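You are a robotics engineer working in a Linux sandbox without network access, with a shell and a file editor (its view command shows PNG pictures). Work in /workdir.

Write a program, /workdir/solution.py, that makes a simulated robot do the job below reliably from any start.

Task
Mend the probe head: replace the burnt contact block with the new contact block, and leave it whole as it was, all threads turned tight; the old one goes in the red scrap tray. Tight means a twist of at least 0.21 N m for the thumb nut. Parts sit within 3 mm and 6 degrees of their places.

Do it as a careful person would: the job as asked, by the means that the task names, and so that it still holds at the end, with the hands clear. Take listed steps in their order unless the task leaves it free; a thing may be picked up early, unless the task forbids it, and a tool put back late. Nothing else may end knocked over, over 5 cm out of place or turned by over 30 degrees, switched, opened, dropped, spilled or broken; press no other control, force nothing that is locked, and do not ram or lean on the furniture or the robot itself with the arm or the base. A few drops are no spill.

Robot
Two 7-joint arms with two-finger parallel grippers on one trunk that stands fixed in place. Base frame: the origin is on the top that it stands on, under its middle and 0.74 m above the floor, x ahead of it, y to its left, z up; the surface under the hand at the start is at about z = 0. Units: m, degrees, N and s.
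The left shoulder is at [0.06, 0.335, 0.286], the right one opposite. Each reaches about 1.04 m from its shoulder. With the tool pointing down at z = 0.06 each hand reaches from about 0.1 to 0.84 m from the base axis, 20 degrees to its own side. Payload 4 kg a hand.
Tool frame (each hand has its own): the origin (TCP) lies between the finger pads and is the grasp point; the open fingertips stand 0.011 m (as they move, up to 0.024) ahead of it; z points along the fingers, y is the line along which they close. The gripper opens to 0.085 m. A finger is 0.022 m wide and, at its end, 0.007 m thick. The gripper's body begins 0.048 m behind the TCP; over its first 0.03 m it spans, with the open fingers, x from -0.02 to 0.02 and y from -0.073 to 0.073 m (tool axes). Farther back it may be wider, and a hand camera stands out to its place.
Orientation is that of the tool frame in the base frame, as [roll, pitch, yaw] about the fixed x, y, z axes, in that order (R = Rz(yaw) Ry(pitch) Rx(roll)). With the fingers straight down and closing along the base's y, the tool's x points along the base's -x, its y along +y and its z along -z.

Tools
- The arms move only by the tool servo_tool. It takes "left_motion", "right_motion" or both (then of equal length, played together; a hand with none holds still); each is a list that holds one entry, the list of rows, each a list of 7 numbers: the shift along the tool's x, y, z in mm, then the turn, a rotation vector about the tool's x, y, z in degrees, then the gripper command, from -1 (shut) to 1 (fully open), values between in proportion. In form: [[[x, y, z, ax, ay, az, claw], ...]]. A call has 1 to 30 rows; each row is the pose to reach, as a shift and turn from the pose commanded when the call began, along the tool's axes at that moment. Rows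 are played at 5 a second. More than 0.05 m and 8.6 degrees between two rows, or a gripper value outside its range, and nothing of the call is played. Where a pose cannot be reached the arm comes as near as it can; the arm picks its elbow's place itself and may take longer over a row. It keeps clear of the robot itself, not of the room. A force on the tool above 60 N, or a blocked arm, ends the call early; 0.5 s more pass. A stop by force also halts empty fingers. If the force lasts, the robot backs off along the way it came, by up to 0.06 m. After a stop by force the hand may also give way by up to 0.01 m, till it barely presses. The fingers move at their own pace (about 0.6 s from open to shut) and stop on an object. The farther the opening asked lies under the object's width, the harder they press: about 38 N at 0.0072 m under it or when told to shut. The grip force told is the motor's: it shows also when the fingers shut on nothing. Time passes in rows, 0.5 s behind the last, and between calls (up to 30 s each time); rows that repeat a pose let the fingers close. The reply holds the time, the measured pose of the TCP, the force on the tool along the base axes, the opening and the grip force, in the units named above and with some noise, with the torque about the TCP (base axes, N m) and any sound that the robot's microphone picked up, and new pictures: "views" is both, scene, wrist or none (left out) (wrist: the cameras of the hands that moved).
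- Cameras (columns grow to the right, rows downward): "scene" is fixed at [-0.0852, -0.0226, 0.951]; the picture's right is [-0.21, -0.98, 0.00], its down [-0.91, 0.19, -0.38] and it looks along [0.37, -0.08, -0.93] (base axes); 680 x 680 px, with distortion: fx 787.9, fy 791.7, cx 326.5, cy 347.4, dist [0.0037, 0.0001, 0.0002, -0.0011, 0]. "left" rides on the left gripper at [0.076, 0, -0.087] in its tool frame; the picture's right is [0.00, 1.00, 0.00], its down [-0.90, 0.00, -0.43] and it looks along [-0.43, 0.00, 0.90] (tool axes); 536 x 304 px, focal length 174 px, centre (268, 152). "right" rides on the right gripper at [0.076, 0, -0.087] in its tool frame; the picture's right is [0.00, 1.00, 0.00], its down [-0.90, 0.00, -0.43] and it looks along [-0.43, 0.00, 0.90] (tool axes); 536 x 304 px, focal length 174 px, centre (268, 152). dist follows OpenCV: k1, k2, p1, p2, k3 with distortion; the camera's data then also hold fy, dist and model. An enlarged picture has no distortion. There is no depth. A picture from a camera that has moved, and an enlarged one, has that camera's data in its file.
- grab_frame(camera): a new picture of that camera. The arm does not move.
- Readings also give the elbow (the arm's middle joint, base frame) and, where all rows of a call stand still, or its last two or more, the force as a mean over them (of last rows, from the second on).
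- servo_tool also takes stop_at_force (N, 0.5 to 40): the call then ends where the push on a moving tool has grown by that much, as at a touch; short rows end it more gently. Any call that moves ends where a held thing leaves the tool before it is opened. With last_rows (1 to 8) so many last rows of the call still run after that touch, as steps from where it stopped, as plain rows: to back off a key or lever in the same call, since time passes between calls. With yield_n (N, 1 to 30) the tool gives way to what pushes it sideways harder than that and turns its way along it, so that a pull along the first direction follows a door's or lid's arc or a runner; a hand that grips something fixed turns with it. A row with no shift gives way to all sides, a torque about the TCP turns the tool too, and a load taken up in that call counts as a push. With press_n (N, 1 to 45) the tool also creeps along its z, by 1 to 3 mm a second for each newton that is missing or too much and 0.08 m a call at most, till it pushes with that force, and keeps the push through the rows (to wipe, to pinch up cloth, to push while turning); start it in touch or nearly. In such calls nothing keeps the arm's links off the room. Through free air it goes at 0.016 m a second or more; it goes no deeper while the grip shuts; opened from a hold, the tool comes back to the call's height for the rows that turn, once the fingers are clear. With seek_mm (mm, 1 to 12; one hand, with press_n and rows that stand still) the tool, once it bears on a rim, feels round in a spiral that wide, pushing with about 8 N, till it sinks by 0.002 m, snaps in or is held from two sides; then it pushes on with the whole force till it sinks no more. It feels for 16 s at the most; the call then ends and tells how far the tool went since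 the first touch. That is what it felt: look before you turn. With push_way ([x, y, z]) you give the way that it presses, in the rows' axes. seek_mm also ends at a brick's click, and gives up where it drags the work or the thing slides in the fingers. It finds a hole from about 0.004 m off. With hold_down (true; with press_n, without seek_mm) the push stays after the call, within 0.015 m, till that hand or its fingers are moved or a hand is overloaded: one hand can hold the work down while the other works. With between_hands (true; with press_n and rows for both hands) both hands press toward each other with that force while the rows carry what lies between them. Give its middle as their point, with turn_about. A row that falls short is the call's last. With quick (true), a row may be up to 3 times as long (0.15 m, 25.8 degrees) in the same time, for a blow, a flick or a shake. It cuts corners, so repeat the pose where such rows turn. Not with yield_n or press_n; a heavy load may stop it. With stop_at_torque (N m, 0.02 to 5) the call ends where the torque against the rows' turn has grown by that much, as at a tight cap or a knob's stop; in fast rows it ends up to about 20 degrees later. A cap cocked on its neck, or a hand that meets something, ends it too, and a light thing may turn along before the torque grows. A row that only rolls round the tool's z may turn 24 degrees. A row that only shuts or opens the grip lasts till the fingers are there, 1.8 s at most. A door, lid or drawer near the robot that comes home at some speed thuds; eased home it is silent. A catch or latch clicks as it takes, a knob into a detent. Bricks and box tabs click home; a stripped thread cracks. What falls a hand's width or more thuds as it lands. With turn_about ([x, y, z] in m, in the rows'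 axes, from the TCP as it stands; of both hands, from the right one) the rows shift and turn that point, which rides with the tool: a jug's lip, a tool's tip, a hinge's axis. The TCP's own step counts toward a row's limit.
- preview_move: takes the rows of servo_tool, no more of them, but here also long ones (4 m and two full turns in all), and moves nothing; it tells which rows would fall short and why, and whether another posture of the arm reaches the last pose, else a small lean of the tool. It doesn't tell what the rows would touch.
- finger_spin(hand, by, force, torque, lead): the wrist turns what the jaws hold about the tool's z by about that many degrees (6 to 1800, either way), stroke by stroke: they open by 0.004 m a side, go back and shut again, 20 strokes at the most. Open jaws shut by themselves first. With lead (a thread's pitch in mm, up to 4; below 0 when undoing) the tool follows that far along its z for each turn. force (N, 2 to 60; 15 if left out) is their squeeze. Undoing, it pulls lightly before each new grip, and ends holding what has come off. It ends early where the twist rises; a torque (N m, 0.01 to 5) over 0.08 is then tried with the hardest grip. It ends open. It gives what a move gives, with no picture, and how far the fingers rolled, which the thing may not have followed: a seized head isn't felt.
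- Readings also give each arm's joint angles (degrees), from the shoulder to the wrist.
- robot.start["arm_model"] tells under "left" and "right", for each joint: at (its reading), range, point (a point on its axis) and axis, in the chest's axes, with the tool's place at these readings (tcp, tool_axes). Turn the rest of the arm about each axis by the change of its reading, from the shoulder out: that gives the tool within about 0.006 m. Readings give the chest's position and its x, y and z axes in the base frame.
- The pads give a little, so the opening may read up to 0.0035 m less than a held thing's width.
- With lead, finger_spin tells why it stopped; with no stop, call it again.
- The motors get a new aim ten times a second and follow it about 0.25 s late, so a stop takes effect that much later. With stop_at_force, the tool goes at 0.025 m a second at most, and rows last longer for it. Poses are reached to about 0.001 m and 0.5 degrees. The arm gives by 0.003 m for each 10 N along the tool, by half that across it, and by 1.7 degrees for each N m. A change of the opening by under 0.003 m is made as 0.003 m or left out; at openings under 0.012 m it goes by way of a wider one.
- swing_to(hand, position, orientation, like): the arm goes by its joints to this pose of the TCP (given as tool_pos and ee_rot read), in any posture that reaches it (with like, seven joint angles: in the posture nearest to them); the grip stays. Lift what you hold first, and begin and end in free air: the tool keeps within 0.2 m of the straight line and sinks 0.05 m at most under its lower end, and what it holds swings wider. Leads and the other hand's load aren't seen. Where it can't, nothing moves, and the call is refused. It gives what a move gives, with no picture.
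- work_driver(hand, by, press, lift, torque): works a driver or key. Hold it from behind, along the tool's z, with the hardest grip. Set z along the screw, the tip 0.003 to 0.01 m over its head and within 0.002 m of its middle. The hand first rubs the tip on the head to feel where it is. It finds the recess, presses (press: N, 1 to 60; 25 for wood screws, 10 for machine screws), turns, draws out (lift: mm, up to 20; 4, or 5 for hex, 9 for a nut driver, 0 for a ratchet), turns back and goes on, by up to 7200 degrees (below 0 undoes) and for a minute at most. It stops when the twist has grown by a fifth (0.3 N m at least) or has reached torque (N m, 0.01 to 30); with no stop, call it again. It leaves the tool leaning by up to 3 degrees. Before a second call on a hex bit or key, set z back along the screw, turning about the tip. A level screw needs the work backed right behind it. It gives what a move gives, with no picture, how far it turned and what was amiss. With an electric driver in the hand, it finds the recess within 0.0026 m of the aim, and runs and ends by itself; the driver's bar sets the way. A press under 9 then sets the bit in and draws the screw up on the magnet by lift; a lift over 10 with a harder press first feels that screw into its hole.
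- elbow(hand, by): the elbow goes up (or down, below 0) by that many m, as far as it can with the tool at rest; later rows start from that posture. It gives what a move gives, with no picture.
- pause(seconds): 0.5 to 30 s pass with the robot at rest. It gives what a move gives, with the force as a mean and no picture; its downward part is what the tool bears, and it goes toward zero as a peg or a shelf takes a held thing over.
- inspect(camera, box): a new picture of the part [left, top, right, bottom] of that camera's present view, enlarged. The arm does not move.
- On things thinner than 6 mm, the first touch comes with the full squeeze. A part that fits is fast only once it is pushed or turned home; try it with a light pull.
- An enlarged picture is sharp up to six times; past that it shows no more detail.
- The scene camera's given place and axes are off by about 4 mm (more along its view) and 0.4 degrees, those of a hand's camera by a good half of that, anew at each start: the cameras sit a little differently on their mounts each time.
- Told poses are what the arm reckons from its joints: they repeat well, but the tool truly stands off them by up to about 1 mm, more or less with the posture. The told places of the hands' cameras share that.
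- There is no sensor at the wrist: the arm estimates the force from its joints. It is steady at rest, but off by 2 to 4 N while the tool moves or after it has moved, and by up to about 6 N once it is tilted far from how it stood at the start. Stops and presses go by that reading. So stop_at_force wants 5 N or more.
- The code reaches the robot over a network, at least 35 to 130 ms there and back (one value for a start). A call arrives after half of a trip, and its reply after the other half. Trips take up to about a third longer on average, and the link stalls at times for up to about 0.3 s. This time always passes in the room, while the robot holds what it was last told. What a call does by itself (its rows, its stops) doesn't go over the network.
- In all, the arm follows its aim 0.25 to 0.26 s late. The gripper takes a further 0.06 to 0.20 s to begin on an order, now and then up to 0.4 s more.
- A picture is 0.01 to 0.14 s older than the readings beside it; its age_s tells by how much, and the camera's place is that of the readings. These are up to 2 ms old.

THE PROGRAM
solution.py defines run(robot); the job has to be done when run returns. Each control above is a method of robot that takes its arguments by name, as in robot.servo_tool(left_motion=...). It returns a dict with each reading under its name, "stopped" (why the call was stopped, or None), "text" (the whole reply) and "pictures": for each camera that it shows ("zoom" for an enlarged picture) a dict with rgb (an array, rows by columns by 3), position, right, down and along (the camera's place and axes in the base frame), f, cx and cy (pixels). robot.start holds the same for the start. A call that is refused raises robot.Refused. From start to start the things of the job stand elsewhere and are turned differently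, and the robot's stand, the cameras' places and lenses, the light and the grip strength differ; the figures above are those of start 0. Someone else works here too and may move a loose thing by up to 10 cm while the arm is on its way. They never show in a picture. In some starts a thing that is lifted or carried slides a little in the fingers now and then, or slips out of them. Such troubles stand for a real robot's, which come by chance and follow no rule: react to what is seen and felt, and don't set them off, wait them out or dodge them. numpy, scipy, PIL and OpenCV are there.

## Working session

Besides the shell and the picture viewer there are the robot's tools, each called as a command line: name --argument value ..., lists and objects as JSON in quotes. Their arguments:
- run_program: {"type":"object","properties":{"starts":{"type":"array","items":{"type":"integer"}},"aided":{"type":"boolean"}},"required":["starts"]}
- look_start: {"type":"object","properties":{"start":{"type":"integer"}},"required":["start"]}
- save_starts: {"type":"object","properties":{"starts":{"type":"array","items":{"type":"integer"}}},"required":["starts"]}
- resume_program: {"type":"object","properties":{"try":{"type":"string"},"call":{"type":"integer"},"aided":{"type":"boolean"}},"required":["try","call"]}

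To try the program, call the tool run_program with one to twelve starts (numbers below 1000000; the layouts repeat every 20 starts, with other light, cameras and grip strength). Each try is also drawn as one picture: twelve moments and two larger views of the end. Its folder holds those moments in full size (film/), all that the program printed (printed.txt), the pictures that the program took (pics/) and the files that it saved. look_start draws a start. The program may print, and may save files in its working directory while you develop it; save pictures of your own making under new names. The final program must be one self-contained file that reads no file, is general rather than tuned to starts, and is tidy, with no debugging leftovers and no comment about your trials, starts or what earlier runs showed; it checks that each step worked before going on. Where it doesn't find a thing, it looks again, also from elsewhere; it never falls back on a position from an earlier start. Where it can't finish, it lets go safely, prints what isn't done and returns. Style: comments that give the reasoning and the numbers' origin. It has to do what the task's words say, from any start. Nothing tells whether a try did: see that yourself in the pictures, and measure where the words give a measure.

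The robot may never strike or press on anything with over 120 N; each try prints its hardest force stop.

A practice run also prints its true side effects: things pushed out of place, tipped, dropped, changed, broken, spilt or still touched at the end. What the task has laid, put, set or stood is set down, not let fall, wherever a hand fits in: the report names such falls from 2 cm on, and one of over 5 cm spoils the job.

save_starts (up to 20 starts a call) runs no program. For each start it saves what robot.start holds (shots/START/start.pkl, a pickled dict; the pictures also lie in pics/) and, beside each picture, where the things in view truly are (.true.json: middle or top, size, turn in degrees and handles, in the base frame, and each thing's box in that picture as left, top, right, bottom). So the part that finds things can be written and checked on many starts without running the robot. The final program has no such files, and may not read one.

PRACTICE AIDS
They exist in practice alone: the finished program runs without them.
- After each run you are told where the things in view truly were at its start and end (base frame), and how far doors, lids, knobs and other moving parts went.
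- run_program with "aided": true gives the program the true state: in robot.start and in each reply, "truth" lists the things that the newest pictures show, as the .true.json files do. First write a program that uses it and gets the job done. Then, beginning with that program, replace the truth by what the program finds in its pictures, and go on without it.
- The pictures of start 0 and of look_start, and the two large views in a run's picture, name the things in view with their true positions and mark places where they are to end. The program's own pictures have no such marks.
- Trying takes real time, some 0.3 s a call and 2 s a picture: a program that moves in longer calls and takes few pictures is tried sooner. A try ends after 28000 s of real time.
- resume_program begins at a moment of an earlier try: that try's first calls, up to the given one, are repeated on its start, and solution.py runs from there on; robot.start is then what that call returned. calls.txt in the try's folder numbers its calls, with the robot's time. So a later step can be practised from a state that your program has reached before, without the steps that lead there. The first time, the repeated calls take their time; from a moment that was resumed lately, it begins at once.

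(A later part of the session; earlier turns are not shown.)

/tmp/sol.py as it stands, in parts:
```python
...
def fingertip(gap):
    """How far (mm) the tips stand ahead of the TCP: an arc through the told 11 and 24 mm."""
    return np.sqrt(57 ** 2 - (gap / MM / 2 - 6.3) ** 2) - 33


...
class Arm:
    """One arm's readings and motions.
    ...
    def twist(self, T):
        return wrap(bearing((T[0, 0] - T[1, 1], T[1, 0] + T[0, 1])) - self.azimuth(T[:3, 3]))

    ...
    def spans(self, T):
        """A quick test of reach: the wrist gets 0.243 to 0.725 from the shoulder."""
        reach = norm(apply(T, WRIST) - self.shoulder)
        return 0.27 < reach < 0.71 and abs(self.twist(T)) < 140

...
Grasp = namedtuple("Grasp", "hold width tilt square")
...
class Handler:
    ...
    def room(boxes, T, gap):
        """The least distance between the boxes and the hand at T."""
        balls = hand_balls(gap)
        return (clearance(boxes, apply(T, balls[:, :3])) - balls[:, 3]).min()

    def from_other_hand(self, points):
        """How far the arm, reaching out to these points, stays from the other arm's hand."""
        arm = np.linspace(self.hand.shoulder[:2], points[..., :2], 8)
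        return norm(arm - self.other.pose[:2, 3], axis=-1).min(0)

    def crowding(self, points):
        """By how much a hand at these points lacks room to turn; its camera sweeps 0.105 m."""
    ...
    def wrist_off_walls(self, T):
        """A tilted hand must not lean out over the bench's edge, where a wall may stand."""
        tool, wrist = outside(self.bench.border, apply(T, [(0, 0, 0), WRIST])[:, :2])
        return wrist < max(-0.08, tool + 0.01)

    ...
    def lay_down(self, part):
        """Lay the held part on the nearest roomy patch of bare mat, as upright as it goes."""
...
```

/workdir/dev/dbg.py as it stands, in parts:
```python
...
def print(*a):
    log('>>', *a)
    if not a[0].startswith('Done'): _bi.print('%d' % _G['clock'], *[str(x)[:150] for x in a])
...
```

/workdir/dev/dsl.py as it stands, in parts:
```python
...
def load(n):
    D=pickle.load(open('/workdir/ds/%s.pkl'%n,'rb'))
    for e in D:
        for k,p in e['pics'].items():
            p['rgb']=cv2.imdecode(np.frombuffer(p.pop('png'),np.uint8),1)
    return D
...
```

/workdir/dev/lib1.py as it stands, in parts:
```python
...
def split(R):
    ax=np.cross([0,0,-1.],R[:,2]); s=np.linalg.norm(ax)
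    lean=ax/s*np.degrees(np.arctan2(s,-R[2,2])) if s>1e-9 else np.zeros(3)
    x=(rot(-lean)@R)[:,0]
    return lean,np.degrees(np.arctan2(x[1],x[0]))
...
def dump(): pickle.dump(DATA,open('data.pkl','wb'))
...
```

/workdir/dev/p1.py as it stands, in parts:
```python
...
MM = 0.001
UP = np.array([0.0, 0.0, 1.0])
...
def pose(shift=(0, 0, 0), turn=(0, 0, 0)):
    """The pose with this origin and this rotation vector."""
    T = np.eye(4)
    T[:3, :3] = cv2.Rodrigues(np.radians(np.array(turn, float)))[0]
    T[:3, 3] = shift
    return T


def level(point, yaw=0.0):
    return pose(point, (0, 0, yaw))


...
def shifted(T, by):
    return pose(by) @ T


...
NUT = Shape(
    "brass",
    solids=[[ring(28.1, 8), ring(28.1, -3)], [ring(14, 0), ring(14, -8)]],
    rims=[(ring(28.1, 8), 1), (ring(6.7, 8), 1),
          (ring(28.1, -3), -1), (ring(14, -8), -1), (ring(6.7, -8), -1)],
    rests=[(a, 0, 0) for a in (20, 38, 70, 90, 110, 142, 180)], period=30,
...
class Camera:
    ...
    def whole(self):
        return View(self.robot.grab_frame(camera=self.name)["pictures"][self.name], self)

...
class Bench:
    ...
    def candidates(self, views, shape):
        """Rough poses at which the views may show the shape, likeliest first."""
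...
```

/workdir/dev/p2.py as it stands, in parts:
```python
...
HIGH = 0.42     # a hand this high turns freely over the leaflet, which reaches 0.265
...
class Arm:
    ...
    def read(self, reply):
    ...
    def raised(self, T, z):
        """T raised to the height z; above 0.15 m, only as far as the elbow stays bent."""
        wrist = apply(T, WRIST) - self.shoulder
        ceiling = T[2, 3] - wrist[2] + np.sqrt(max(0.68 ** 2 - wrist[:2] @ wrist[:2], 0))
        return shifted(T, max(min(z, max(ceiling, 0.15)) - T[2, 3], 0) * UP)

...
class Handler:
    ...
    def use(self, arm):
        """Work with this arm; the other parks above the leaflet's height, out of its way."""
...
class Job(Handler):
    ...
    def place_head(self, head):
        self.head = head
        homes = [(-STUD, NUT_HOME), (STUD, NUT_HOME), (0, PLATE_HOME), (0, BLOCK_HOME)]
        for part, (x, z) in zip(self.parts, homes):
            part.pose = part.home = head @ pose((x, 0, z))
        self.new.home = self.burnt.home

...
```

View /tmp/a.png

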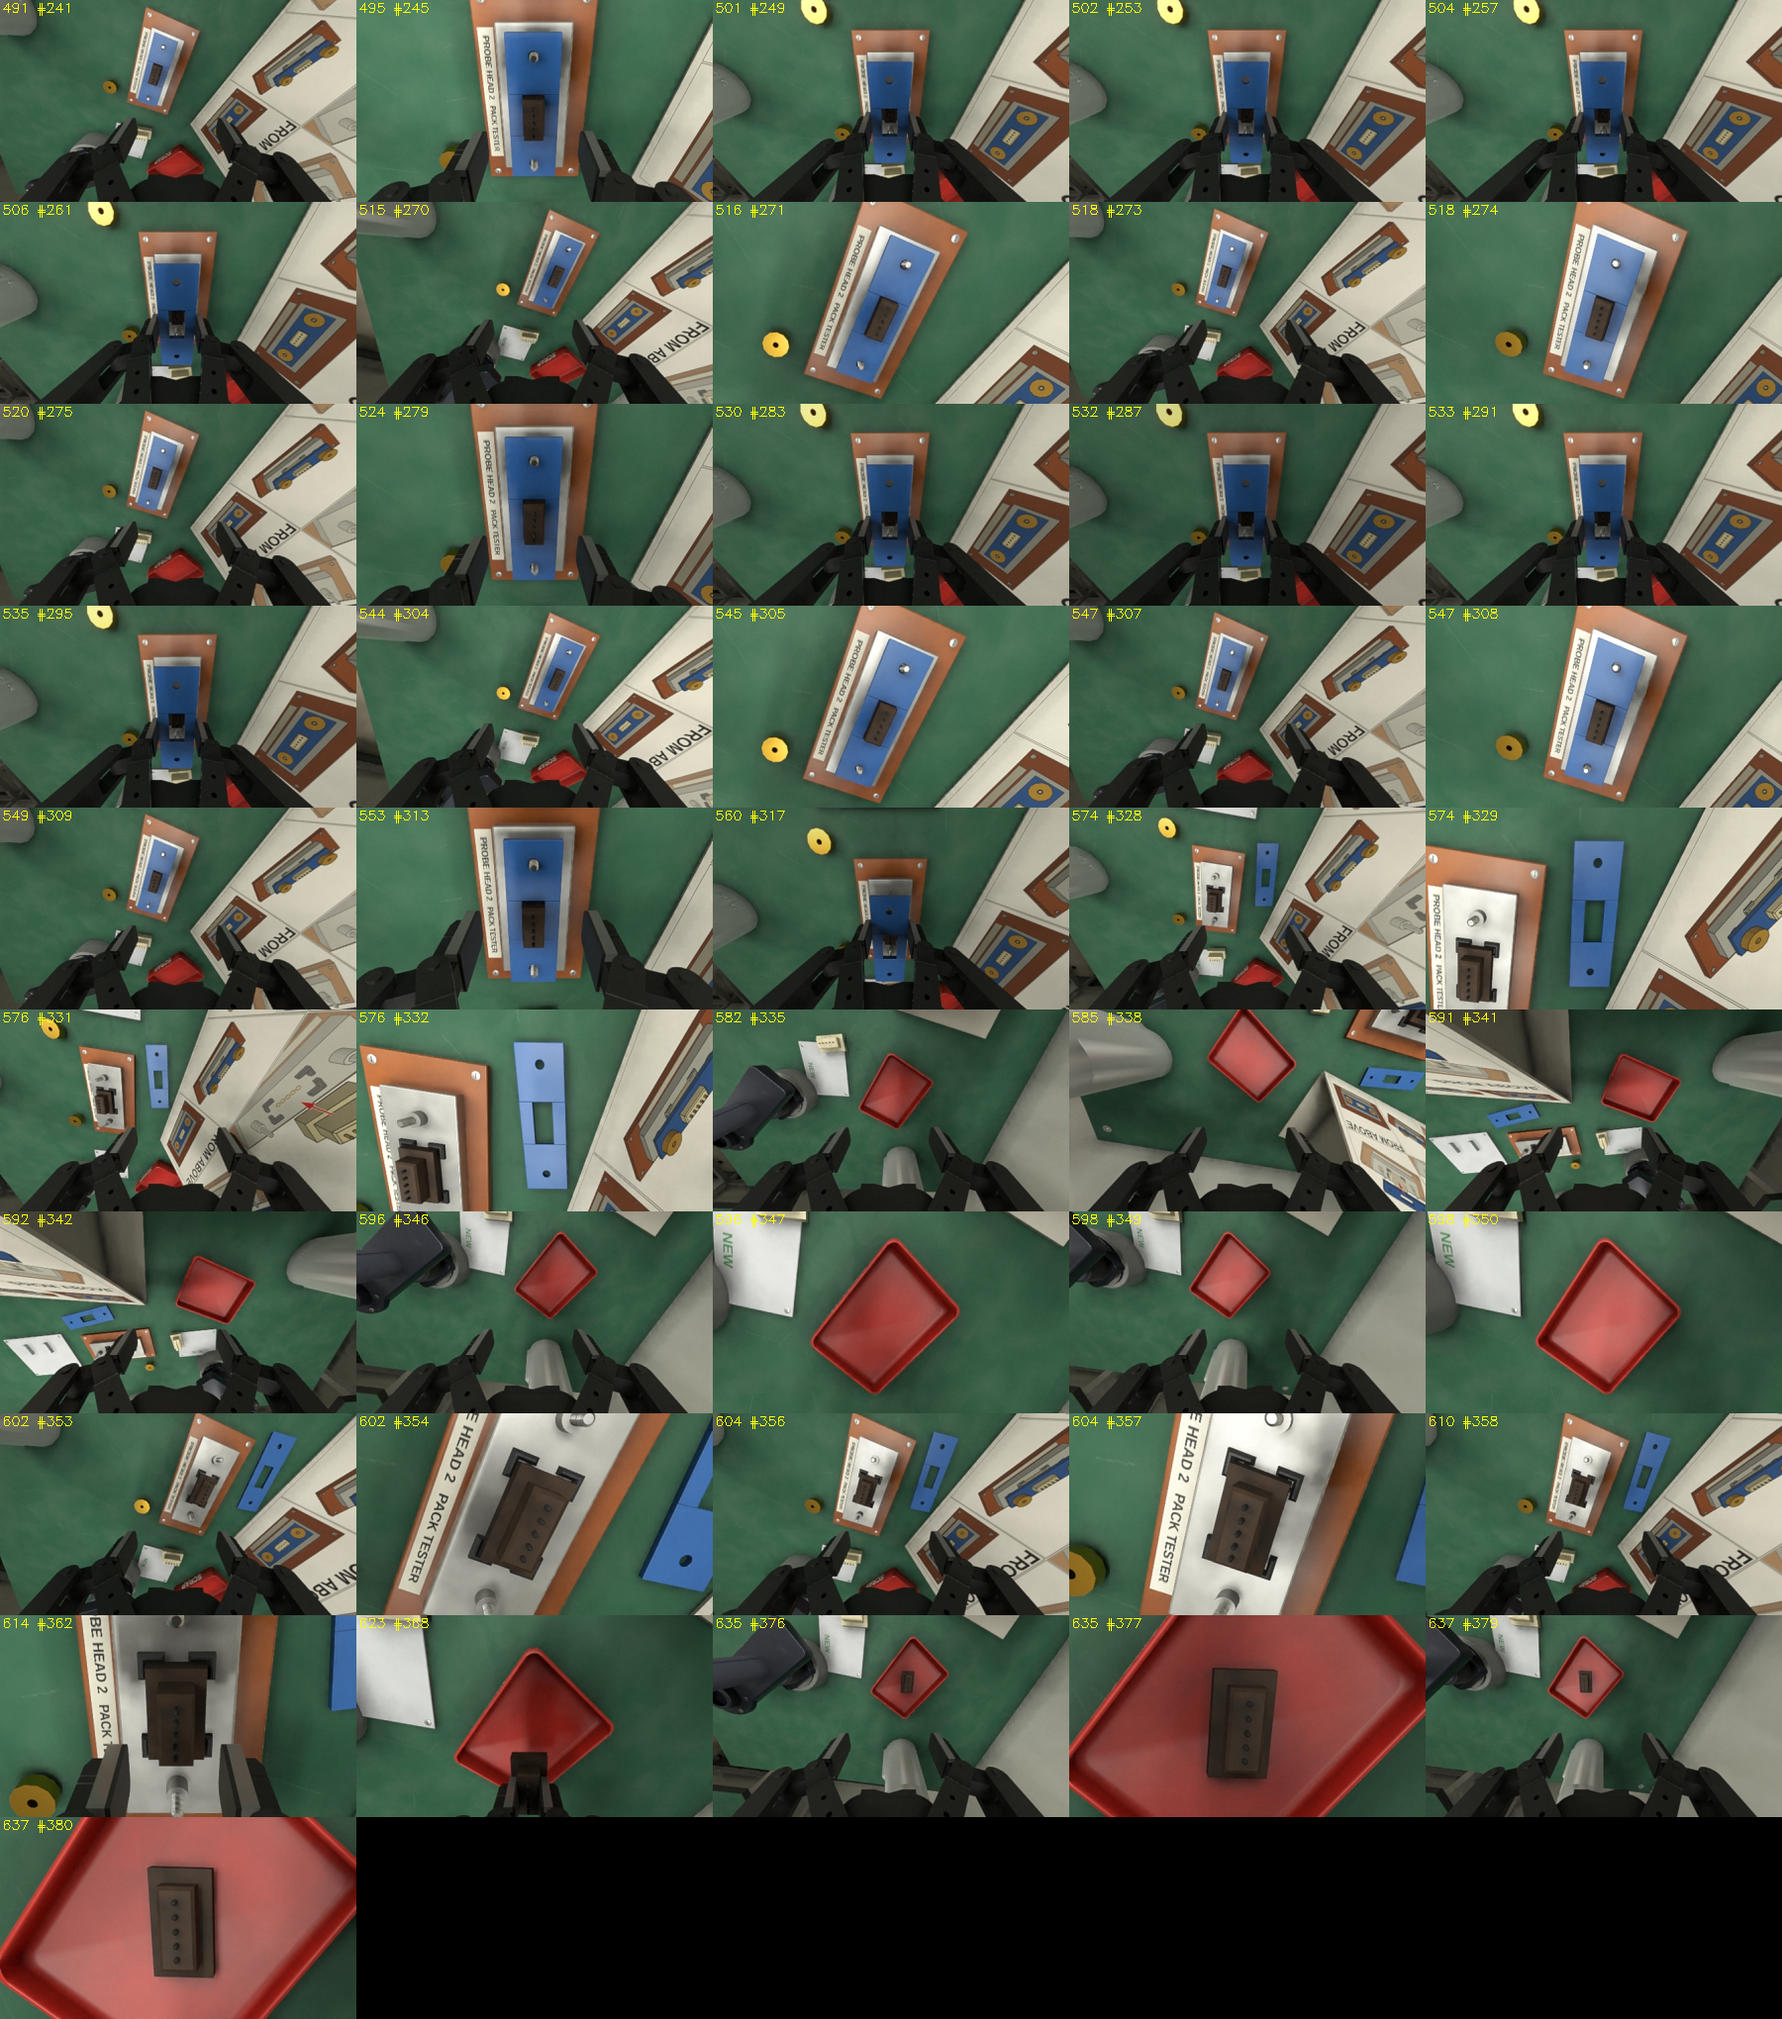

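```bash
cd /workdir && cat dev/p1.py
```

```text
"""Mend the probe head: swap its burnt contact block for the new one.

One arm does the work while the other waits out of the way.  The nuts and the
clamp plate are laid on free mat, the burnt block is set in the tray, and the
head is built up again.  Every move of a part is the same loop: look, pick,
carry, set down by touch, look again.  So a part that was moved, slid in the
fingers or fell is simply found anew and, if need be, stood upright first.

Poses are 4 x 4 matrices in the base frame, in m and degrees.  Sizes of things
are in mm and were measured by laying these models over enlarged pictures.
"""
import re
from collections import namedtuple
from itertools import product

import cv2
import numpy as np
from numpy.linalg import inv, norm
from scipy import ndimage
from scipy.spatial.transform import Rotation

MM = 0.001
UP = np.array([0.0, 0.0, 1.0])


class Trouble(Exception):
    """A step did not work out: the caller looks and tries again, or gives up."""


# ---------------------------------------------------------------- geometry

def wrap(angle, period=360.0):
    return (angle + period / 2) % period - period / 2


def pose(shift=(0, 0, 0), turn=(0, 0, 0)):
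    """The pose with this origin and this rotation vector."""
    T = np.eye(4)
    T[:3, :3] = cv2.Rodrigues(np.radians(np.array(turn, float)))[0]
    T[:3, 3] = shift
    return T


def level(point, yaw=0.0):
    return pose(point, (0, 0, yaw))


def nudge(x):
    """A small motion from six numbers of like size: mm, then degrees."""
    return pose(x[:3] * MM, x[3:6])


def shifted(T, by):
    return pose(by) @ T


def apply(T, points):
    return np.asarray(points, float) @ T[:3, :3].T + T[:3, 3]


def bearing(vector):
    return np.degrees(np.arctan2(vector[1], vector[0]))


def tilt_of(T):
    return np.degrees(np.arccos(np.clip(T[2, 2], -1, 1)))


def turn_of(T):
    return Rotation.from_matrix(T[:3, :3]).as_rotvec(degrees=True)


def apart(A, B):
    return norm(A[:3, 3] - B[:3, 3])


def rect(length, width, z, y=0.0):
    """The corners of a level rectangle given in mm."""
    signs = ((1, 1), (-1, 1), (-1, -1), (1, -1))
    return np.array([[i * length / 2, y + j * width / 2, z] for i, j in signs]) * MM


def ring(diameter, z, x=0.0):
    """The corners of a level twelve-sided ring given in mm."""
    angle = np.radians(np.arange(0, 360, 30))
    return np.c_[x + diameter / 2 * np.cos(angle), diameter / 2 * np.sin(angle), [z] * 12] * MM


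def rounded(length, width, radius, z):
    """Corners whose hull is a level rectangle with rounded corners, given in mm."""
    middles = rect(length - 2 * radius, width - 2 * radius, z)
    return np.vstack([ring(2 * radius, 0) + middle for middle in middles])


def outside(corners, points):
    """How far 2-D points lie outside the convex hull of the corners (inside: below 0)."""
    hull = corners[cv2.convexHull(corners.astype(np.float32), returnPoints=False)[:, 0]]
    edge = np.vstack([hull[1:], hull[:1]]) - hull
    normal = edge[:, ::-1] * [1, -1] / (np.hypot(*edge.T)[:, None] + 1e-12)
    return (normal @ np.atleast_2d(points).T - (normal * hull).sum(1)[:, None]).max(0)


def box(T, corners, margin=0.0):
    """An obstacle: the box around these corners, which are given in the frame T."""
    low, high = corners.min(0), corners.max(0)
    return inv(T @ pose((low + high) / 2)), (high - low) / 2 + margin


def clearance(boxes, points):
    """Each point's distance from the nearest box (inside one: below 0)."""
    beyond = np.array([abs(apply(into, points)) - half for into, half in boxes])
    return (norm(beyond.clip(0), axis=-1) + beyond.max(-1).clip(None, 0)).min(0)


def solve(misfit, spread, scales):
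    """Robust Gauss-Newton from zero.

    Misfits well beyond the present scale count as outliers; the scales shrink
    as the fit closes in.  spread is how far each unknown is expected to go: a
    weak pull back to zero settles whatever the data leave open.
    """
    x = np.zeros(len(spread))
    for scale in scales:
        pull = (2 * scale / np.array(spread, float)) ** 2
        for _ in range(8):
            r = misfit(x)
            J = np.array([(misfit(x + d) - r) / 0.01 for d in 0.01 * np.eye(len(x))])
            weight = 1 / (1 + (r / scale) ** 2) ** 2
            step = np.linalg.solve((J * weight) @ J.T + np.diag(pull), J @ (weight * r) + pull * x)
            x -= step
            if abs(step).max() < 0.05 * scale:
                break
    return x


# ---------------------------------------------------------------- the things

class Shape:
    """A kind of thing, about the middle of its bounding box.

    solids: convex pieces that together give its outline.
    rims:   level outlines that show as edges on the upper (z > 0) or lower side.
    rests:  turns from upright in which it can lie on a table, or lean on something.
    period: the turn about z after which it looks the same.
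    grips:  the pairs of faces by which it can be held.
    """

    def __init__(self, colour, solids, rims=(), rests=(), period=180, grips=()):
        self.colour, self.rims, self.period, self.grips = colour, rims, period, grips
        self.solids = [np.vstack(solid) for solid in solids]
        self.rests = [(0, 0, 0), *rests]
        self.corners = np.vstack(self.solids)
        self.half = abs(self.corners).max(0)
        self.radius = norm(self.corners, axis=1).max()

    def foot(self, T):
        return apply(T, self.corners)[:, 2].min()


def grip(turn, width, middle, reluctance=0, deepest=99, edgewise=False):
    """Two faces width mm apart, taken from above or edgewise, after a turn about z.

    The fingers may pass their middle by deepest mm.  The reluctance adds to a
    grasp's cost; from 100 on, the grip only serves to move the thing elsewhere.
    """
    faces = level((0, 0, 0), turn) @ pose(np.multiply(middle, MM), (0, 90 * edgewise, 0))
    return faces, width * MM, deepest * MM, reluctance


def contact_block(colour):
    """A flange 48 x 28 x 12 under a chamfered tower 36 x 16 x 16; the pins are left out.

    Tipped over, it lies on the flange's side (90 degrees) or on flange and tower (110).
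    """
    return Shape(
        colour,
        solids=[[rect(48, 28, -16.5), rect(48, 28, -4.5)],
                [rect(36, 16, -10), rect(36, 16, 10), rect(33, 13, 11.5)]],
        rims=[(rect(48, 28, -4.5), 1), (rect(36, 16, -4.5), 1), (rect(36, 16, 10), 1),
              (rect(33, 13, 11.5), 1), (rect(48, 28, -16.5), -1)],
        rests=[turn for a in (30, 60, 90, 110, 145) for turn in ((a, 0, 0), (0, a, 0))]
        + [(180, 0, 0)],
        grips=[grip(90, 16, (0, 0, 4), 0, 7.5), grip(0, 36, (0, 0, 4), 25, 7.5),
               grip(90, 28, (0, 0, -10.5), 100), grip(0, 48, (0, 0, -10.5), 100)]
        + [grip(turn, 12, (out, 0, -10.5), 200, 3, edgewise=True)
           for turn, out in ((0, 21.5), (90, 11.5), (180, 21.5), (270, 11.5))])


NEW_BLOCK, BURNT_BLOCK = contact_block("cream"), contact_block("brown")
# A twelve-sided disc 28 x 11 on a collar 14 x 5.  Tipped onto both, it leans by 38 degrees.
NUT = Shape(
    "brass",
    solids=[[ring(28.1, 8), ring(28.1, -3)], [ring(14, 0), ring(14, -8)]],
    rims=[(ring(28.1, 8), 1), (ring(6.7, 8), 1),
          (ring(28.1, -3), -1), (ring(14, -8), -1), (ring(6.7, -8), -1)],
    rests=[(a, 0, 0) for a in (20, 38, 70, 90, 110, 142, 180)], period=30,
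    grips=[grip(turn, 27, (0, 0, 2.5)) for turn in range(0, 180, 15)]
    + [grip(turn, 11, (11, 0, 2.5), 200, 3, edgewise=True) for turn in range(0, 360, 30)])
# A chamfered bar 128 x 40 x 6 with a window for the block's tower and a hole for each stud.
# Lying against something it is taken by a wall of the window, and on edge by its faces.
PLATE = Shape(
    "blue",
    solids=[[rect(128, 40, 2.5), rect(128, 40, -2.5), rect(127, 39, 3), rect(127, 39, -3)]],
    rims=[(rect(127, 39, 3), 1), (rect(127, 39, -3), -1)]
    + [(rim, side) for z in (3, -3) for side in (1, -1)
       for rim in (rect(37, 17.5, z), ring(7.5, z, 48), ring(7.5, z, -48))],
    rests=[(25, 0, 0), (50, 0, 0), (90, 0, 0), (0, 25, 0)],
    grips=[grip(90, 40, (0, along, 0), 3 * abs(along)) for along in (0, 25, -25, 50, -50)]
    + [grip(turn, 11.2, (14.4, 0, 0), 100) for turn in (90, 270)]
    + [grip(turn, 6, (14.4, along, 0), 200 + abs(along), edgewise=True)
       for turn in (90, 270) for along in (0, 31, -31, 60, -60)])
TRAY = Shape("red", solids=[[rounded(139, 109, 11, 15), rounded(137, 107, 11, -15)]],
             rims=[(rounded(134.5, 104.5, 9, 15), 1)])

STUD = 0.048        # the studs stand this far to either side of the head's middle
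NUT_HOME = 0.050    # heights of the parts' middles on the head
NUT_ON_TIP = 0.056
PLATE_HOME = 0.039
BLOCK_HOME = 0.041  # its sprung contacts hold it 1 mm up until it is clamped
# The leaflet is a card 420 wide that leans back from its foot, the x axis of its frame.
LEAFLET = np.vstack([rect(420, 0, 0), rect(420, 0, 265, y=153), rect(420, 0, 0, y=193)])


# ---------------------------------------------------------------- seeing

# Colours as rules on a = ln(R/G) and b = ln(B/G), both 0 for white, and on the
# brightness g as a multiple of the mat's.  The limits lie between the measured
# values: mat (-0.47, -0.24), blue (-0.5, 0.47), red (1.2, -0.1), the head's orange
# board (0.45, -0.4), brass (0.2, -1.0), cream (0.03, -0.19), paper (0.02, -0.07),
# brown (0.16, -0.13).  Brass mirrors the room, but always takes the blue out of it.
# Glare makes brass and blue paler.  The burnt block gets as red as the board only in
# the tray's shade, where it is darker.
MAT = (-0.47, -0.24)
COLOURS = {
    "mat": lambda a, b, g: (a < -0.27) & (b < -0.05) & (b > -0.42),
    "blue": lambda a, b, g: (a < -0.1) & (b > np.where(g > 1.6, 0.02, 0.15)),
    "red": lambda a, b, g: (a > 0.45) & (b > -0.35 * a),
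    "brass": lambda a, b, g: b < np.where(g > 2, -0.35, -0.45) - np.maximum(a, -0.4 * a),
    "white": lambda a, b, g: (abs(a) < 0.15) & (abs(b) < 0.15) & (g > 0.8),
    "cream": lambda a, b, g: (abs(a - 0.02) < 0.13) & (b < -0.11) & (b > -0.42) & (g > 0.6),
    "brown": lambda a, b, g: ((a > 0.07) & (a < np.minimum(0.45, 0.17 / g))
                              & (b < 0) & (b > -0.4) & (g < 0.85)),
}


def chroma(rgb, gains=1):
    """a, b and g of each pixel, with the camera's gains for red, green and blue taken out."""
    smooth = cv2.GaussianBlur(np.float32(rgb), (0, 0), 0.8) + 4  # the 4 calms the grain in black
    true = smooth / np.float32(gains)
    # A channel at its limit counts as the brightest of the three, so that glare stays white.
    red, green, blue = cv2.split(np.where(smooth > 254, true.max(2, keepdims=True), true))
    return np.log(red / green), np.log(blue / green), green


class Camera:
    """A camera's colour cast, read off the green mat, and the error of its told place."""

    def __init__(self, robot, name):
        self.robot, self.name = robot, name
        self.error = np.eye(4)
        picture = robot.start["pictures"][name]
        a, b, g = chroma(picture["rgb"])
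        mat = a + b < sum(MAT) / 2  # a warm or cold cast shifts a and b in opposite ways
        if not mat.any():
            raise Trouble(f"the {name} camera does not see the bench")
        a, b, g = np.median([a[mat], b[mat], g[mat]], axis=1)
        self.gains = g * np.exp([a - MAT[0], 0, b - MAT[1]])
        self.first = View(picture, self)

    def whole(self):
        return View(self.robot.grab_frame(camera=self.name)["pictures"][self.name], self)

    def enlarged(self, pixels):
        """The part of the view that holds these pixels, enlarged six times at most."""
        size = self.first.size
        low, high = np.clip(pixels.min(0), 0, size), np.clip(pixels.max(0), 0, size)
        half = size / 2 * np.clip(((high - low) / size).max(), 1 / 6, 1)
        middle = np.clip((low + high) / 2, half, size - half)
        box = [int(round(edge)) for edge in (*(middle - half), *(middle + half))]
        return View(self.robot.inspect(camera=self.name, box=box)["pictures"]["zoom"], self)


class View:
    """One picture with its pinhole camera.  Distortion is under a pixel and is ignored."""

    def __init__(self, picture, camera):
        self.rgb = np.asarray(picture["rgb"])
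        self.size = np.array(self.rgb.shape[1::-1])
        told = np.eye(4)
        told[:3] = np.transpose([picture[key] for key in ("right", "down", "along", "position")])
        self.pose = told @ camera.error
        self.focal = np.array([picture["f"], picture.get("fy", picture["f"])])
        self.centre = np.array([picture["cx"], picture["cy"]]) - 0.5
        self.chroma = chroma(self.rgb, camera.gains)
        self.hidden = np.zeros(self.rgb.shape[:2], bool)

    def pixels(self, local):
        return local[..., :2] / np.maximum(local[..., 2:], 0.005) * self.focal + self.centre

    def project(self, points):
        return self.pixels(apply(inv(self.pose), points))

    def rays(self, pixels):
        flat = (np.atleast_2d(pixels) - self.centre) / self.focal
        return np.c_[flat, np.ones(len(flat))] @ self.pose[:3, :3].T

    def onto(self, pixels, z):
        """Where the rays through these pixels meet the height z."""
        rays = self.rays(pixels)
        return self.pose[:3, 3] + rays * (z - self.pose[2, 3]) / np.minimum(rays[:, 2:], -0.01)

    def per_mm(self, point):
        return self.focal[0] * MM / max(apply(inv(self.pose), point)[2], 0.02)

    def cover(self, solids):
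        """The pixels that these convex solids cover."""
        mask = np.zeros(self.hidden.shape, np.uint8)
        for solid in solids:
            cv2.fillConvexPoly(mask, cv2.convexHull(np.int32(np.round(self.project(solid)))), 1)
        return mask > 0

    def mask(self, colour):
        mask = COLOURS[colour](*self.chroma)
        return (self.with_glare(mask) if colour == "cream" else mask) & ~self.hidden

    def with_glare(self, cream):
        """Glare turns cream white: it counts where the whole pale patch is of the block's size."""
        labels, _ = ndimage.label(cream | COLOURS["white"](*self.chroma))
        for label, window in enumerate(ndimage.find_objects(labels), 1):
            patch = labels[window] == label
            if patch.sum() > 100 and cream[window][patch].mean() > 0.05:
                pixels = (np.argwhere(patch) + [span.start for span in window])[:, ::-1]
                _, radius = cv2.minEnclosingCircle(np.float32(self.onto(pixels, 0.02)[:, :2]))
                if abs(radius - norm(NEW_BLOCK.half[:2])) < 0.005:
                    cream[window] |= patch & (self.chroma[2][window] > 1.6)
        return cream

    def shows(self, mask, points):
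        """For each point, whether it falls on this mask."""
        u, v = np.moveaxis(np.int32(np.clip(np.round(self.project(points)), -1, self.size)), -1, 0)
        return np.pad(mask, 1)[v + 1, u + 1]

    def blobs(self, shape, z=0.02):
        """(likeness, rough pose at height z) of each patch of about the shape's colour and size."""
        mask = cv2.morphologyEx(np.uint8(self.mask(shape.colour)), cv2.MORPH_OPEN, np.ones((3, 3)))
        count, labels = cv2.connectedComponents(cv2.dilate(mask, np.ones((3, 3))))
        mat = self.mask("mat")
        for label in range(1, count):
            patch = np.uint8(labels == label)
            points = self.onto(np.argwhere(patch & mask)[:, ::-1], z)
            middle, sides, yaw = cv2.minAreaRect(np.float32(points[:, :2]))
            # Seen aslant, partly hidden or tipped over, a thing may look twice or half its size.
            # On edge it keeps its length, but may be as narrow as it is high.
            width, length = np.log((np.sort(sides) + MM) / (2 * shape.half[1::-1]))
            unlike = max(abs(width), abs(length))
            if unlike < 0.9 or (abs(length) < 0.3 and width < 0 and min(sides) > shape.half[2]):
                T = level((*middle, z), yaw + 90 * (sides[1] > sides[0]))
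                around = self.cover([apply(T, ring(2 * shape.radius / MM + 90, 0))])
                yield mat[around].sum() / max(around.sum(), 1) - unlike / 2, T


class Sighting:
    """What one view shows of a shape near a rough pose: its patch and its sharp edges."""

    def __init__(self, view, shape, rough, slack):
        self.view, self.shape = view, shape
        scale = view.per_mm(rough[:3, 3])
        core = view.cover([apply(rough, shape.corners)])
        near = cv2.distanceTransform(np.uint8(~core), cv2.DIST_L2, 3) < slack / MM * scale
        mask = cv2.morphologyEx(np.uint8(view.mask(shape.colour) & near), cv2.MORPH_OPEN,
                                np.ones((5, 5)))
        count, labels = cv2.connectedComponents(mask)
        share = np.bincount(labels[core], minlength=count) * (np.arange(count) > 0)
        self.patch = ndimage.binary_fill_holes((share > max(0.15 * share.max(), 20))[labels])
        points = self.sharp_edges(cv2.dilate(np.uint8(self.patch), np.ones((7, 7))) > 0)
        depth = cv2.distanceTransform(np.uint8(self.patch), cv2.DIST_L2, 3)
        on_outline = depth[tuple(np.int32(np.round(points)).T[::-1])] < 3
        # 170 points of each kind are plenty and keep the fits quick.  They are drawn at random:
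        # as they come row by row, a fixed stride could skip one side altogether.
        self.outline, inner = (np.random.default_rng(0).permutation(p)[:170]
                               for p in (points[on_outline], points[~on_outline]))
        self.edges = np.vstack([self.outline, inner])

    def sharp_edges(self, region):
        """Edge points in the region, to a fraction of a pixel.  Soft shadows give none."""
        rgb = np.float32(self.view.rgb)
        down, right = np.gradient(cv2.GaussianBlur(rgb, (0, 0), 1.2), axis=(0, 1))
        slope = np.hypot(right, down)
        least = max(1.5, 3 * np.median(slope))  # the median slope is the camera's grain
        found = cv2.Canny(np.int16(64 * right), np.int16(64 * down), 64 * least, 128 * least,
                          L2gradient=True)
        usable = cv2.erode(np.uint8(~self.view.hidden), np.ones((7, 7)), borderValue=0)
        v, u = np.nonzero(found * usable * region)
        if not len(u):
            return np.zeros((0, 2))
        at = v, u, slope[v, u].argmax(1)
        normal = np.c_[right[at], down[at]] / slope[at][:, None]
        line = np.c_[u, v][:, None] + np.arange(-2, 2.1, 0.25)[:, None] * normal[:, None]
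        # The lens blurs light, not grey values: undo the gamma, or bright things look larger.
        light = cv2.GaussianBlur(rgb ** 2.2, (0, 0), 0.8)
        profile = cv2.remap(light, np.float32(line), None, cv2.INTER_CUBIC)
        rise = ndimage.gaussian_filter1d(norm(np.gradient(profile, axis=1), axis=2), 2, axis=1)
        return line[np.arange(len(u)), rise.argmax(1)]

    def misfit(self, T, fine):
        """Distances (mm) of the outline points, or of all edge points, from the shape at T."""
        view, points = self.view, self.edges if fine else self.outline
        local = inv(view.pose) @ T
        best = np.min([outside(view.pixels(apply(local, solid)), points)
                       for solid in self.shape.solids], axis=0)
        eye = inv(local)[2, 3]
        for rim, side in self.shape.rims if fine else ():
            if (eye - rim[0, 2]) * side > 0:
                distance = outside(view.pixels(apply(local, rim)), points)
                best = np.where(abs(distance) < abs(best), distance, best)
        return best * local[2, 3] / view.focal[0] / MM

    def agreement(self, T):
        """0 to 1: half for the overlap of patch and shape, half for edges within 0.4 mm."""
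        model = self.view.cover([apply(T, s) for s in self.shape.solids]) & ~self.view.hidden
        overlap = (model & self.patch).sum() / max((model | self.patch).sum(), 1)
        return (overlap + np.mean(abs(self.misfit(T, True)) < 0.4)) / 2


def fit(sightings, starts, spread):
    """(agreement, pose) of the best fit: the outline from each start, then all edges."""
    if min(len(s.outline) for s in sightings) < 20:
        return 0.0, starts[0]

    # The rays of two views miss each other by up to 0.5 mm, as the arm is not quite where
    # it is told to be.  A seventh unknown takes that up; otherwise it passes for a tilt.
    across = np.cross(*((sightings[k].view.pose - starts[0])[:3, 3] for k in (0, -1)))
    across *= MM / (norm(across) + 1e-12)

    def improve(T, fine, scales):
        def seen(x):
            return zip(sightings, (shifted(T @ nudge(x), way * x[6] * across) for way in (1, -1)))

        x = solve(lambda x: np.hstack([s.misfit(at, fine) for s, at in seen(x)]),
                  (*spread, 0.3), scales)
        return np.mean([s.agreement(at) for s, at in seen(x)]), T @ nudge(x)

    rough = sorted((improve(T, False, (5, 1.5)) for T in starts), key=lambda r: -r[0])
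    return max((improve(T, True, (1.0, 0.3)) for _, T in rough[:3]), key=lambda r: r[0])


def crossing(sightings):
    """The point nearest to the rays through the middles of the patches."""
    A, b = np.zeros((3, 3)), np.zeros(3)
    for s in sightings:
        ray = s.view.rays(np.argwhere(s.patch).mean(0)[::-1])[0]
        across = np.eye(3) - np.outer(ray, ray) / (ray @ ray)
        A, b = A + across, b + across @ s.view.pose[:3, 3]
    return np.linalg.solve(A, b)


class Bench:
    """Where bare mat was seen, how far the mat goes, and where the leaflet stands."""

    CELL = 0.005

    def __init__(self, views):
        # The grid covers what the arms can reach ahead of the robot.
        self.cells = np.stack(np.mgrid[-0.2:1.0:self.CELL, -0.9:0.9:self.CELL, 0:1], -1)[:, :, 0]
        within = [np.degrees(ndimage.distance_transform_edt(view.mask("mat")) / view.focal[0])
                  for view in views]

        def empty(z, margin=0.0):  # a point with mat behind it, in any view, is empty
            return np.any([view.shows(degrees > margin, self.cells + z * UP)
                           for view, degrees in zip(views, within)], axis=0)

        labels, count = ndimage.label(ndimage.binary_opening(empty(0), iterations=2))
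        if not count:
            raise Trouble("the mat is not in view")
        self.mat = labels == 1 + np.bincount(labels.ravel())[1:].argmax()  # not the next bench's
        self.border = cv2.convexHull(np.float32(self.cells[self.mat][:, :2]))[:, 0].astype(float)
        # A camera may look off by half a degree; without that margin it eats into the leaflet.
        self.leaflet = self.find_leaflet({z: empty(z, 0.5) for z in (0.0, 0.08, 0.16, 0.24)})

    def find_leaflet(self, empty):
        """The pose at which the card fills no empty point, with empty points all round it."""
        probes = [((x, -0.012, 0.0), 1) for x in np.linspace(-0.2, 0.2, 9)]
        for z in empty:
            back = 0.012 + z * 153 / 265
            probes += [((x, back, z), -2) for x in np.linspace(-0.198, 0.198, 9)]
            probes += [((x, back, z), 1.5) for x in (-0.225, 0.225)]
        margin, (rows, columns) = 70, self.mat.shape
        empty = {z: np.pad(cv2.blur(np.float32(e), (3, 3)), margin) for z, e in empty.items()}
        on_bench = outside(self.border, self.cells[..., :2].reshape(-1, 2)) < -0.1
        best = []
        for yaw in range(0, 360, 2):
            turn = level((0, 0, 0), yaw)
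            score = 8 * np.float32(self.cells @ turn[:3, 1] > 0)  # in doubt, it faces the robot
            for point, weight in probes:
                i, j = margin + np.int32(np.round(apply(turn, point)[:2] / self.CELL))
                score += weight * empty[point[2]][i:i + rows, j:j + columns]
            k = np.where(on_bench, score.ravel(), -np.inf).argmax()
            best.append((score.flat[k], level(self.cells.reshape(-1, 3)[k], yaw)))
        return max(best, key=lambda entry: entry[0])[1]

    def candidates(self, views, shape):
        """Rough poses at which the views may show the shape, likeliest first."""
        found = []
        for view in views:
            printed = view.cover([apply(self.leaflet, LEAFLET)])  # it shows the same parts
            found += [(likeness, T) for likeness, T in view.blobs(shape)
                      if not view.shows(printed, T[:3, 3])
                      and outside(self.border, T[:2, 3])[0] < 0]
        return [T for _, T in sorted(found, key=lambda entry: -entry[0])]
```

save_starts --starts '[2001,211]'

```text
shots/2001: start.pkl, pics/000_scene.true.json, pics/000_right.true.json, pics/000_left.true.json
shots/211: start.pkl, pics/000_scene.true.json, pics/000_right.true.json, pics/000_left.true.json
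```

```bash
cd /workdir && ls runs/048_start2001/pics | sed -n 120,150p; sed -n 245,256p runs/048_start2001/calls.txt | cut -c1-400; cat dev/res.py | cut -c1-300 | head -40; sed -n 60,200p dev/dbg.py | cut -c1-260
```

```text
223_zoom.png
232_zoom.json
232_zoom.png
241_zoom.json
241_zoom.png
250_zoom.json
250_zoom.png
256_right.json
256_right.png
257_scene.json
257_scene.png
267_right.json
267_right.png
268_zoom.json
268_zoom.png
270_right.json
270_right.png
271_zoom.json
271_zoom.png
274_right.json
274_right.png
275_zoom.json
275_zoom.png
278_right.json
278_right.png
279_zoom.json
279_zoom.png
280_right.json
280_right.png
284_zoom.json
284_zoom.png
245 495.3 s inspect
246 498.0 s servo_tool
247 499.2 s servo_tool
248 501.0 s servo_tool
249 501.1 s grab_frame
250 501.2 s grab_frame
251 501.5 s preview_move
252 502.6 s servo_tool
253 502.8 s grab_frame
254 502.9 s grab_frame
255 503.2 s preview_move
256 504.3 s servo_tool
# res.py start headx heady headyaw main firststep [name:x,y,z,yaw ...] -> dev/rs.py (practice harness for resume_program)
import sys,pickle,base64,zlib
n=sys.argv[1]; blob=base64.b64encode(zlib.compress(open('/workdir/shots/%s/start.pkl'%n,'rb').read())).decode()
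open('/workdir/dev/rs.py','w').write(f'''
import base64 as _b64, zlib as _zl
_S0 = _pk.loads(_zl.decompress(_b64.b64decode("{blob}")))
_init, _steps = Job.__init__, Job.steps
def _init2(s, robot):
    robot.start = _S0; _init(s, robot); now = robot.pause(seconds=0.5)
    if s.hand.side != "{sys.argv[5]}": s.hand, s.other = s.other, s.hand
    for a in (s.hand, s.other): a.read(now); a.aim = a.pose; a.claw = 0.5
    s.place_head(level(({sys.argv[2]} * MM, {sys.argv[3]} * MM, 0), {sys.argv[4]}))
    for e in {sys.argv[7:]}:
        k, v = e.split(':'); v = [float(x) for x in v.split(',')]
        if k == 'cam': s.main.camera.error = pose(np.array(v) * MM); continue
        (s.nuts[int(k)] if k.isdigit() else getattr(s, k)).pose = level(np.array(v[:3]) * MM, v[3])
Job.__init__ = _init2
Job.steps = lambda s: _steps(s)[{sys.argv[6]}]
''')
_hook(Job, 'plan_pick', lambda s, r, p: log('PICK', p.name, 'w', r[0].width, 'tilt', r[0].tilt, 'sq', r[0].square, _P(r[2]), 'twist %d' % s.hand.twist(r[2]), 'gap', r[3], 'hold', _P(r[0].hold)))
_hook(Job, 'close_on', lambda s, r, p, T, w: log('closed', s.hand.gap, 'F', _G['F'], (s.hand.pose - T)[:3, 3] / MM, 'fz', s.hand.lift))
_hook(Job, 'touch_down', lambda s, r, p, T: log('TOUCH', p.name, (s.hand.pose - T)[:3, 3] / MM, 'fz', s.hand.lift, 'hold', _P(s.grasp.hold)))
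_Z = []
_hook(Arm, 'read', lambda s, r, a: _Z.append('%.1f/%.0f' % (s.pose[2, 3] / MM, s.lift)))
_hook(Job, 'comes_away', lambda s, r: log('pull', r, *_Z[-2 if r else -3:]))
_hook(Arm, 'unwind', lambda s, r: log('SWUNG', s.side, _P(s.pose), s.joints))
_hook(Job, 'still_there', lambda s, r, p: (log('still', p.name, r), _draw(_G['sighting'], p.pose, '%d still %s' % (_G['clock'], r))))
def _ex(s, r, p, g, tw):
    log('EXAM', p.name, tw, '%.2f' % r[0], None if r[1] is None else _P(r[1]))
    if r[1] is not None:
        for k in _G['S']: _draw(k, r[1], '%d exam %.2f' % (_G['clock'], r[0]))
_hook(Job, 'examine', _ex)
_TW = []
_hook(Job, 'turn_nut', lambda s, r, n, by: _TW.append('%d/%d' % (round(s.hand.gap * 1e4), round(s.hand.torque * 100))) if abs(by) < 30 else log('stroke', by, s.hand.gap, 'mz', s.hand.torque, 'fz', s.hand.lift, 'q3', s.hand.joints[2]))
_hook(Job, 'try_twist', lambda s, r, n: (log('TWIST', n.name[:5], r, *_TW), _TW.clear()))
#INJECT
_run = run
def run(robot):
    try: _run(_Robot(robot))
    except Exception: _bi.print(_tb.format_exc()[-900:]); log(_tb.format_exc())
    _bi.print('clock %d calls %d real %d' % (_G['clock'], _G['n'], _time.time() - _G['t0']))
    _pk.dump(_FITS[:70], open('fits.pkl', 'wb'))
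    for k in range(0, min(len(_IMS), 216), 36):
        ims = _IMS[k:k + 36]; ims += [ims[0] * 0] * (-len(ims) % 6)
        cv2.imwrite('sheet%d.jpg' % (k // 36), np.vstack([np.hstack(ims[i:i + 6]) for i in range(0, len(ims), 6)])[..., ::-1])
```

```bash
cd /workdir/dev && ls ../runs/048_start2001/pics | grep png | sed -n 72,90p | tr '\n' ' '; cat ../runs/048_start2001/pics/280_right.json; cat > t38.py <<'EOF'
import sys,pickle,json,glob
sys.path.insert(0,'/workdir')
exec(open('p1.py').read()+open('p2.py').read())
np.set_printoptions(precision=3,suppress=True)
run='048_start2001'
def pic(f):
    d=json.load(open(f[:-4]+'.json')); d['rgb']=cv2.imread(f)[...,::-1].copy(); return d
F=sorted(glob.glob(f'../runs/{run}/pics/*.png'),key=lambda f:int(f.split('/')[-1].split('_')[0]))
k=[i for i,f in enumerate(F) if '284_zoom' in f][0]
print(F[k+1:k+3])
P={'right':pic(F[k+1]),'scene':pic(F[k+2])}
class R:
    start=pickle.load(open('../shots/2001/start.pkl','rb')); Refused=KeyError
    def grab_frame(s,camera): return {'pictures':{camera:P[camera]}}
    def preview_move(s,**k): print('   preview'); return {'text':'row 999'}
j=Job(R()); print(j.main.side,j.hand.side, j.hand.shoulder,j.other.shoulder, j.hand.pose[:3,3], j.other.pose[:3,3])
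j.hand.jaws=lambda g:0; j.hand.rise=lambda z:0
def tr(T): j.hand.pose=j.hand.aim=T
j.travel=tr
j.hand.pose=j.hand.aim=j.hand.raised(j.hand.pose,HIGH)
j.use(j.main); print('parked',j.other.pose[:3,3])
v=j.hand.camera.whole(); j.hand.pose=j.hand.aim=v.pose@inv(j.hand.mount); j.hand.gap=0.038
j.place_head(level((0.256,0.131,0),48))
c=j.bench.candidates([j.scene.whole()],NUT)+j.bench.candidates([v],NUT); print([T[:3,3] for T in c])
pickle.dump([T for T in c],open('/tmp/c.pkl','wb'))
cv2.imwrite('/tmp/a.png',P['scene']['rgb'][...,::-1])
EOF
python t38.py
```

```text
278_right.png 279_zoom.png 280_right.png 284_zoom.png 288_right.png 289_scene.png 292_right.png 293_scene.png 296_right.png 297_scene.png 300_right.png 301_scene.png 309_right.png 310_zoom.png 312_right.png 313_zoom.png 314_right.png 318_zoom.png 322_right.png {"position": [0.3111, 0.1579, 0.2486], "right": [0.9246, -0.3809, -0.008], "down": [-0.3412, -0.8372, 0.4276], "along": [-0.1696, -0.3926, -0.904], "f": 174.1, "cx": 268.0, "cy": 152.0, "age_s": 0.026}['../runs/048_start2001/pics/288_right.png', '../runs/048_start2001/pics/289_scene.png']
right left [0.062 0.335 0.286] [ 0.063 -0.334  0.286] [0.447 0.44  0.258] [ 0.373 -0.047  0.33 ]
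parked [0.34 0.54 0.42]
[array([0.145, 0.14 , 0.02 ]), array([0.266, 0.275, 0.02 ]), array([0.269, 0.267, 0.02 ]), array([0.154, 0.145, 0.02 ])]
```

View /tmp/a.png

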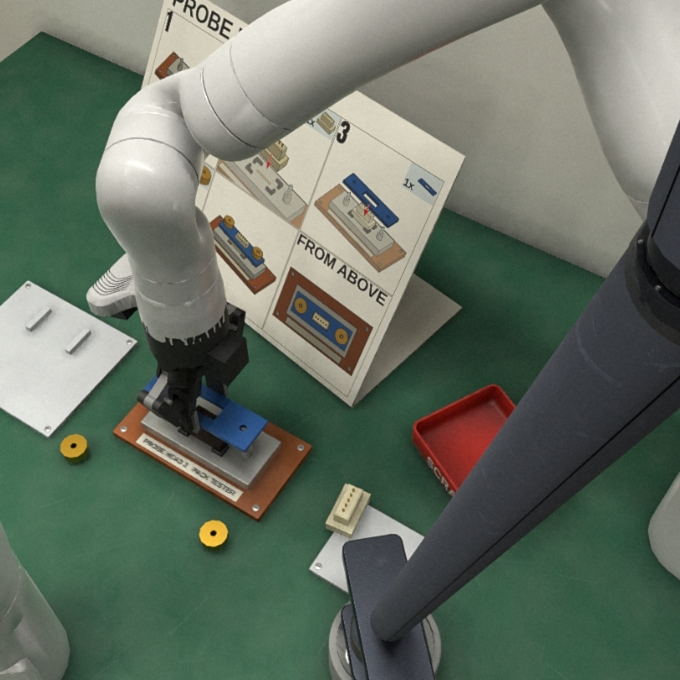

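```bash
cd /workdir/dev && cat >> t38.py <<'EOF'
j.nuts[0].pose=level((0.15,0.143,0.008)); j.nuts[1].pose=level((0.27,0.277,0.008))
j.grasp=Grasp(pose((0,0,fingertip(0.04)*MM-0.0055),(180,0,0)),0.04,0,True)
j.tried=[shifted(j.hand.pose,-0.035*UP)]
L=[]
_f=Job.feasible
def f(s,first,last,gap,boxes,m):
    between=[shifted(first,by) for by in np.linspace(0,last[:3,3]-first[:3,3],8)]
    print('  feas',last[:3,3],int(s.hand.twist(last)),s.hand.spans(first),s.hand.spans(last),s.wrist_off_walls(last),s.from_other_hand(last[:3,3])>0.13,min(s.room(boxes,T,gap) for T in between))
    return _f(s,first,last,gap,boxes,m)
Job.feasible=f
_d=Arm.down
def d(s,p,*a):
    L.append(p); return _d(s,p,*a)
Arm.down=d
j.set_down=lambda p,T: print('SET',T[:3,3])
import time; t=time.time()
try: j.lay_down(j.plate)
except Trouble as e:
    print(e); fr=e.__traceback__.tb_next.tb_frame.f_locals
    im=np.zeros((*fr['free'].shape,3),np.uint8); im[...,1]=np.clip(fr['free']*3000,0,200)+55*(fr['free']>0); im[...,2]=np.clip(j.crowding(j.bench.cells)*2000,0,255)
    im=cv2.resize(im,None,fx=3,fy=3,interpolation=0)
    for p in L: cv2.circle(im,(int((p[1]+.9)/.005*3),int((p[0]+.2)/.005*3)),2,(255,255,255),-1)
    cv2.imwrite('/tmp/a.png',im[::-1,::-1])
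print(time.time()-t)
EOF
python t38.py
```

```text
['../runs/048_start2001/pics/288_right.png', '../runs/048_start2001/pics/289_scene.png']
right left [0.062 0.335 0.286] [ 0.063 -0.334  0.286] [0.447 0.44  0.258] [ 0.373 -0.047  0.33 ]
parked [0.34 0.54 0.42]
[array([0.145, 0.14 , 0.02 ]), array([0.266, 0.275, 0.02 ]), array([0.269, 0.267, 0.02 ]), array([0.154, 0.145, 0.02 ])]
  feas [0.17  0.245 0.02 ] 60 True True True True -0.0010161349368129039
  feas [0.345 0.085 0.02 ] 0 True True True True -0.001987262140676391
  feas [0.28 0.02 0.02] 0 True True True True -0.01160280880722346
there is no room to lay the clamp plate down
0.3702511787414551
```

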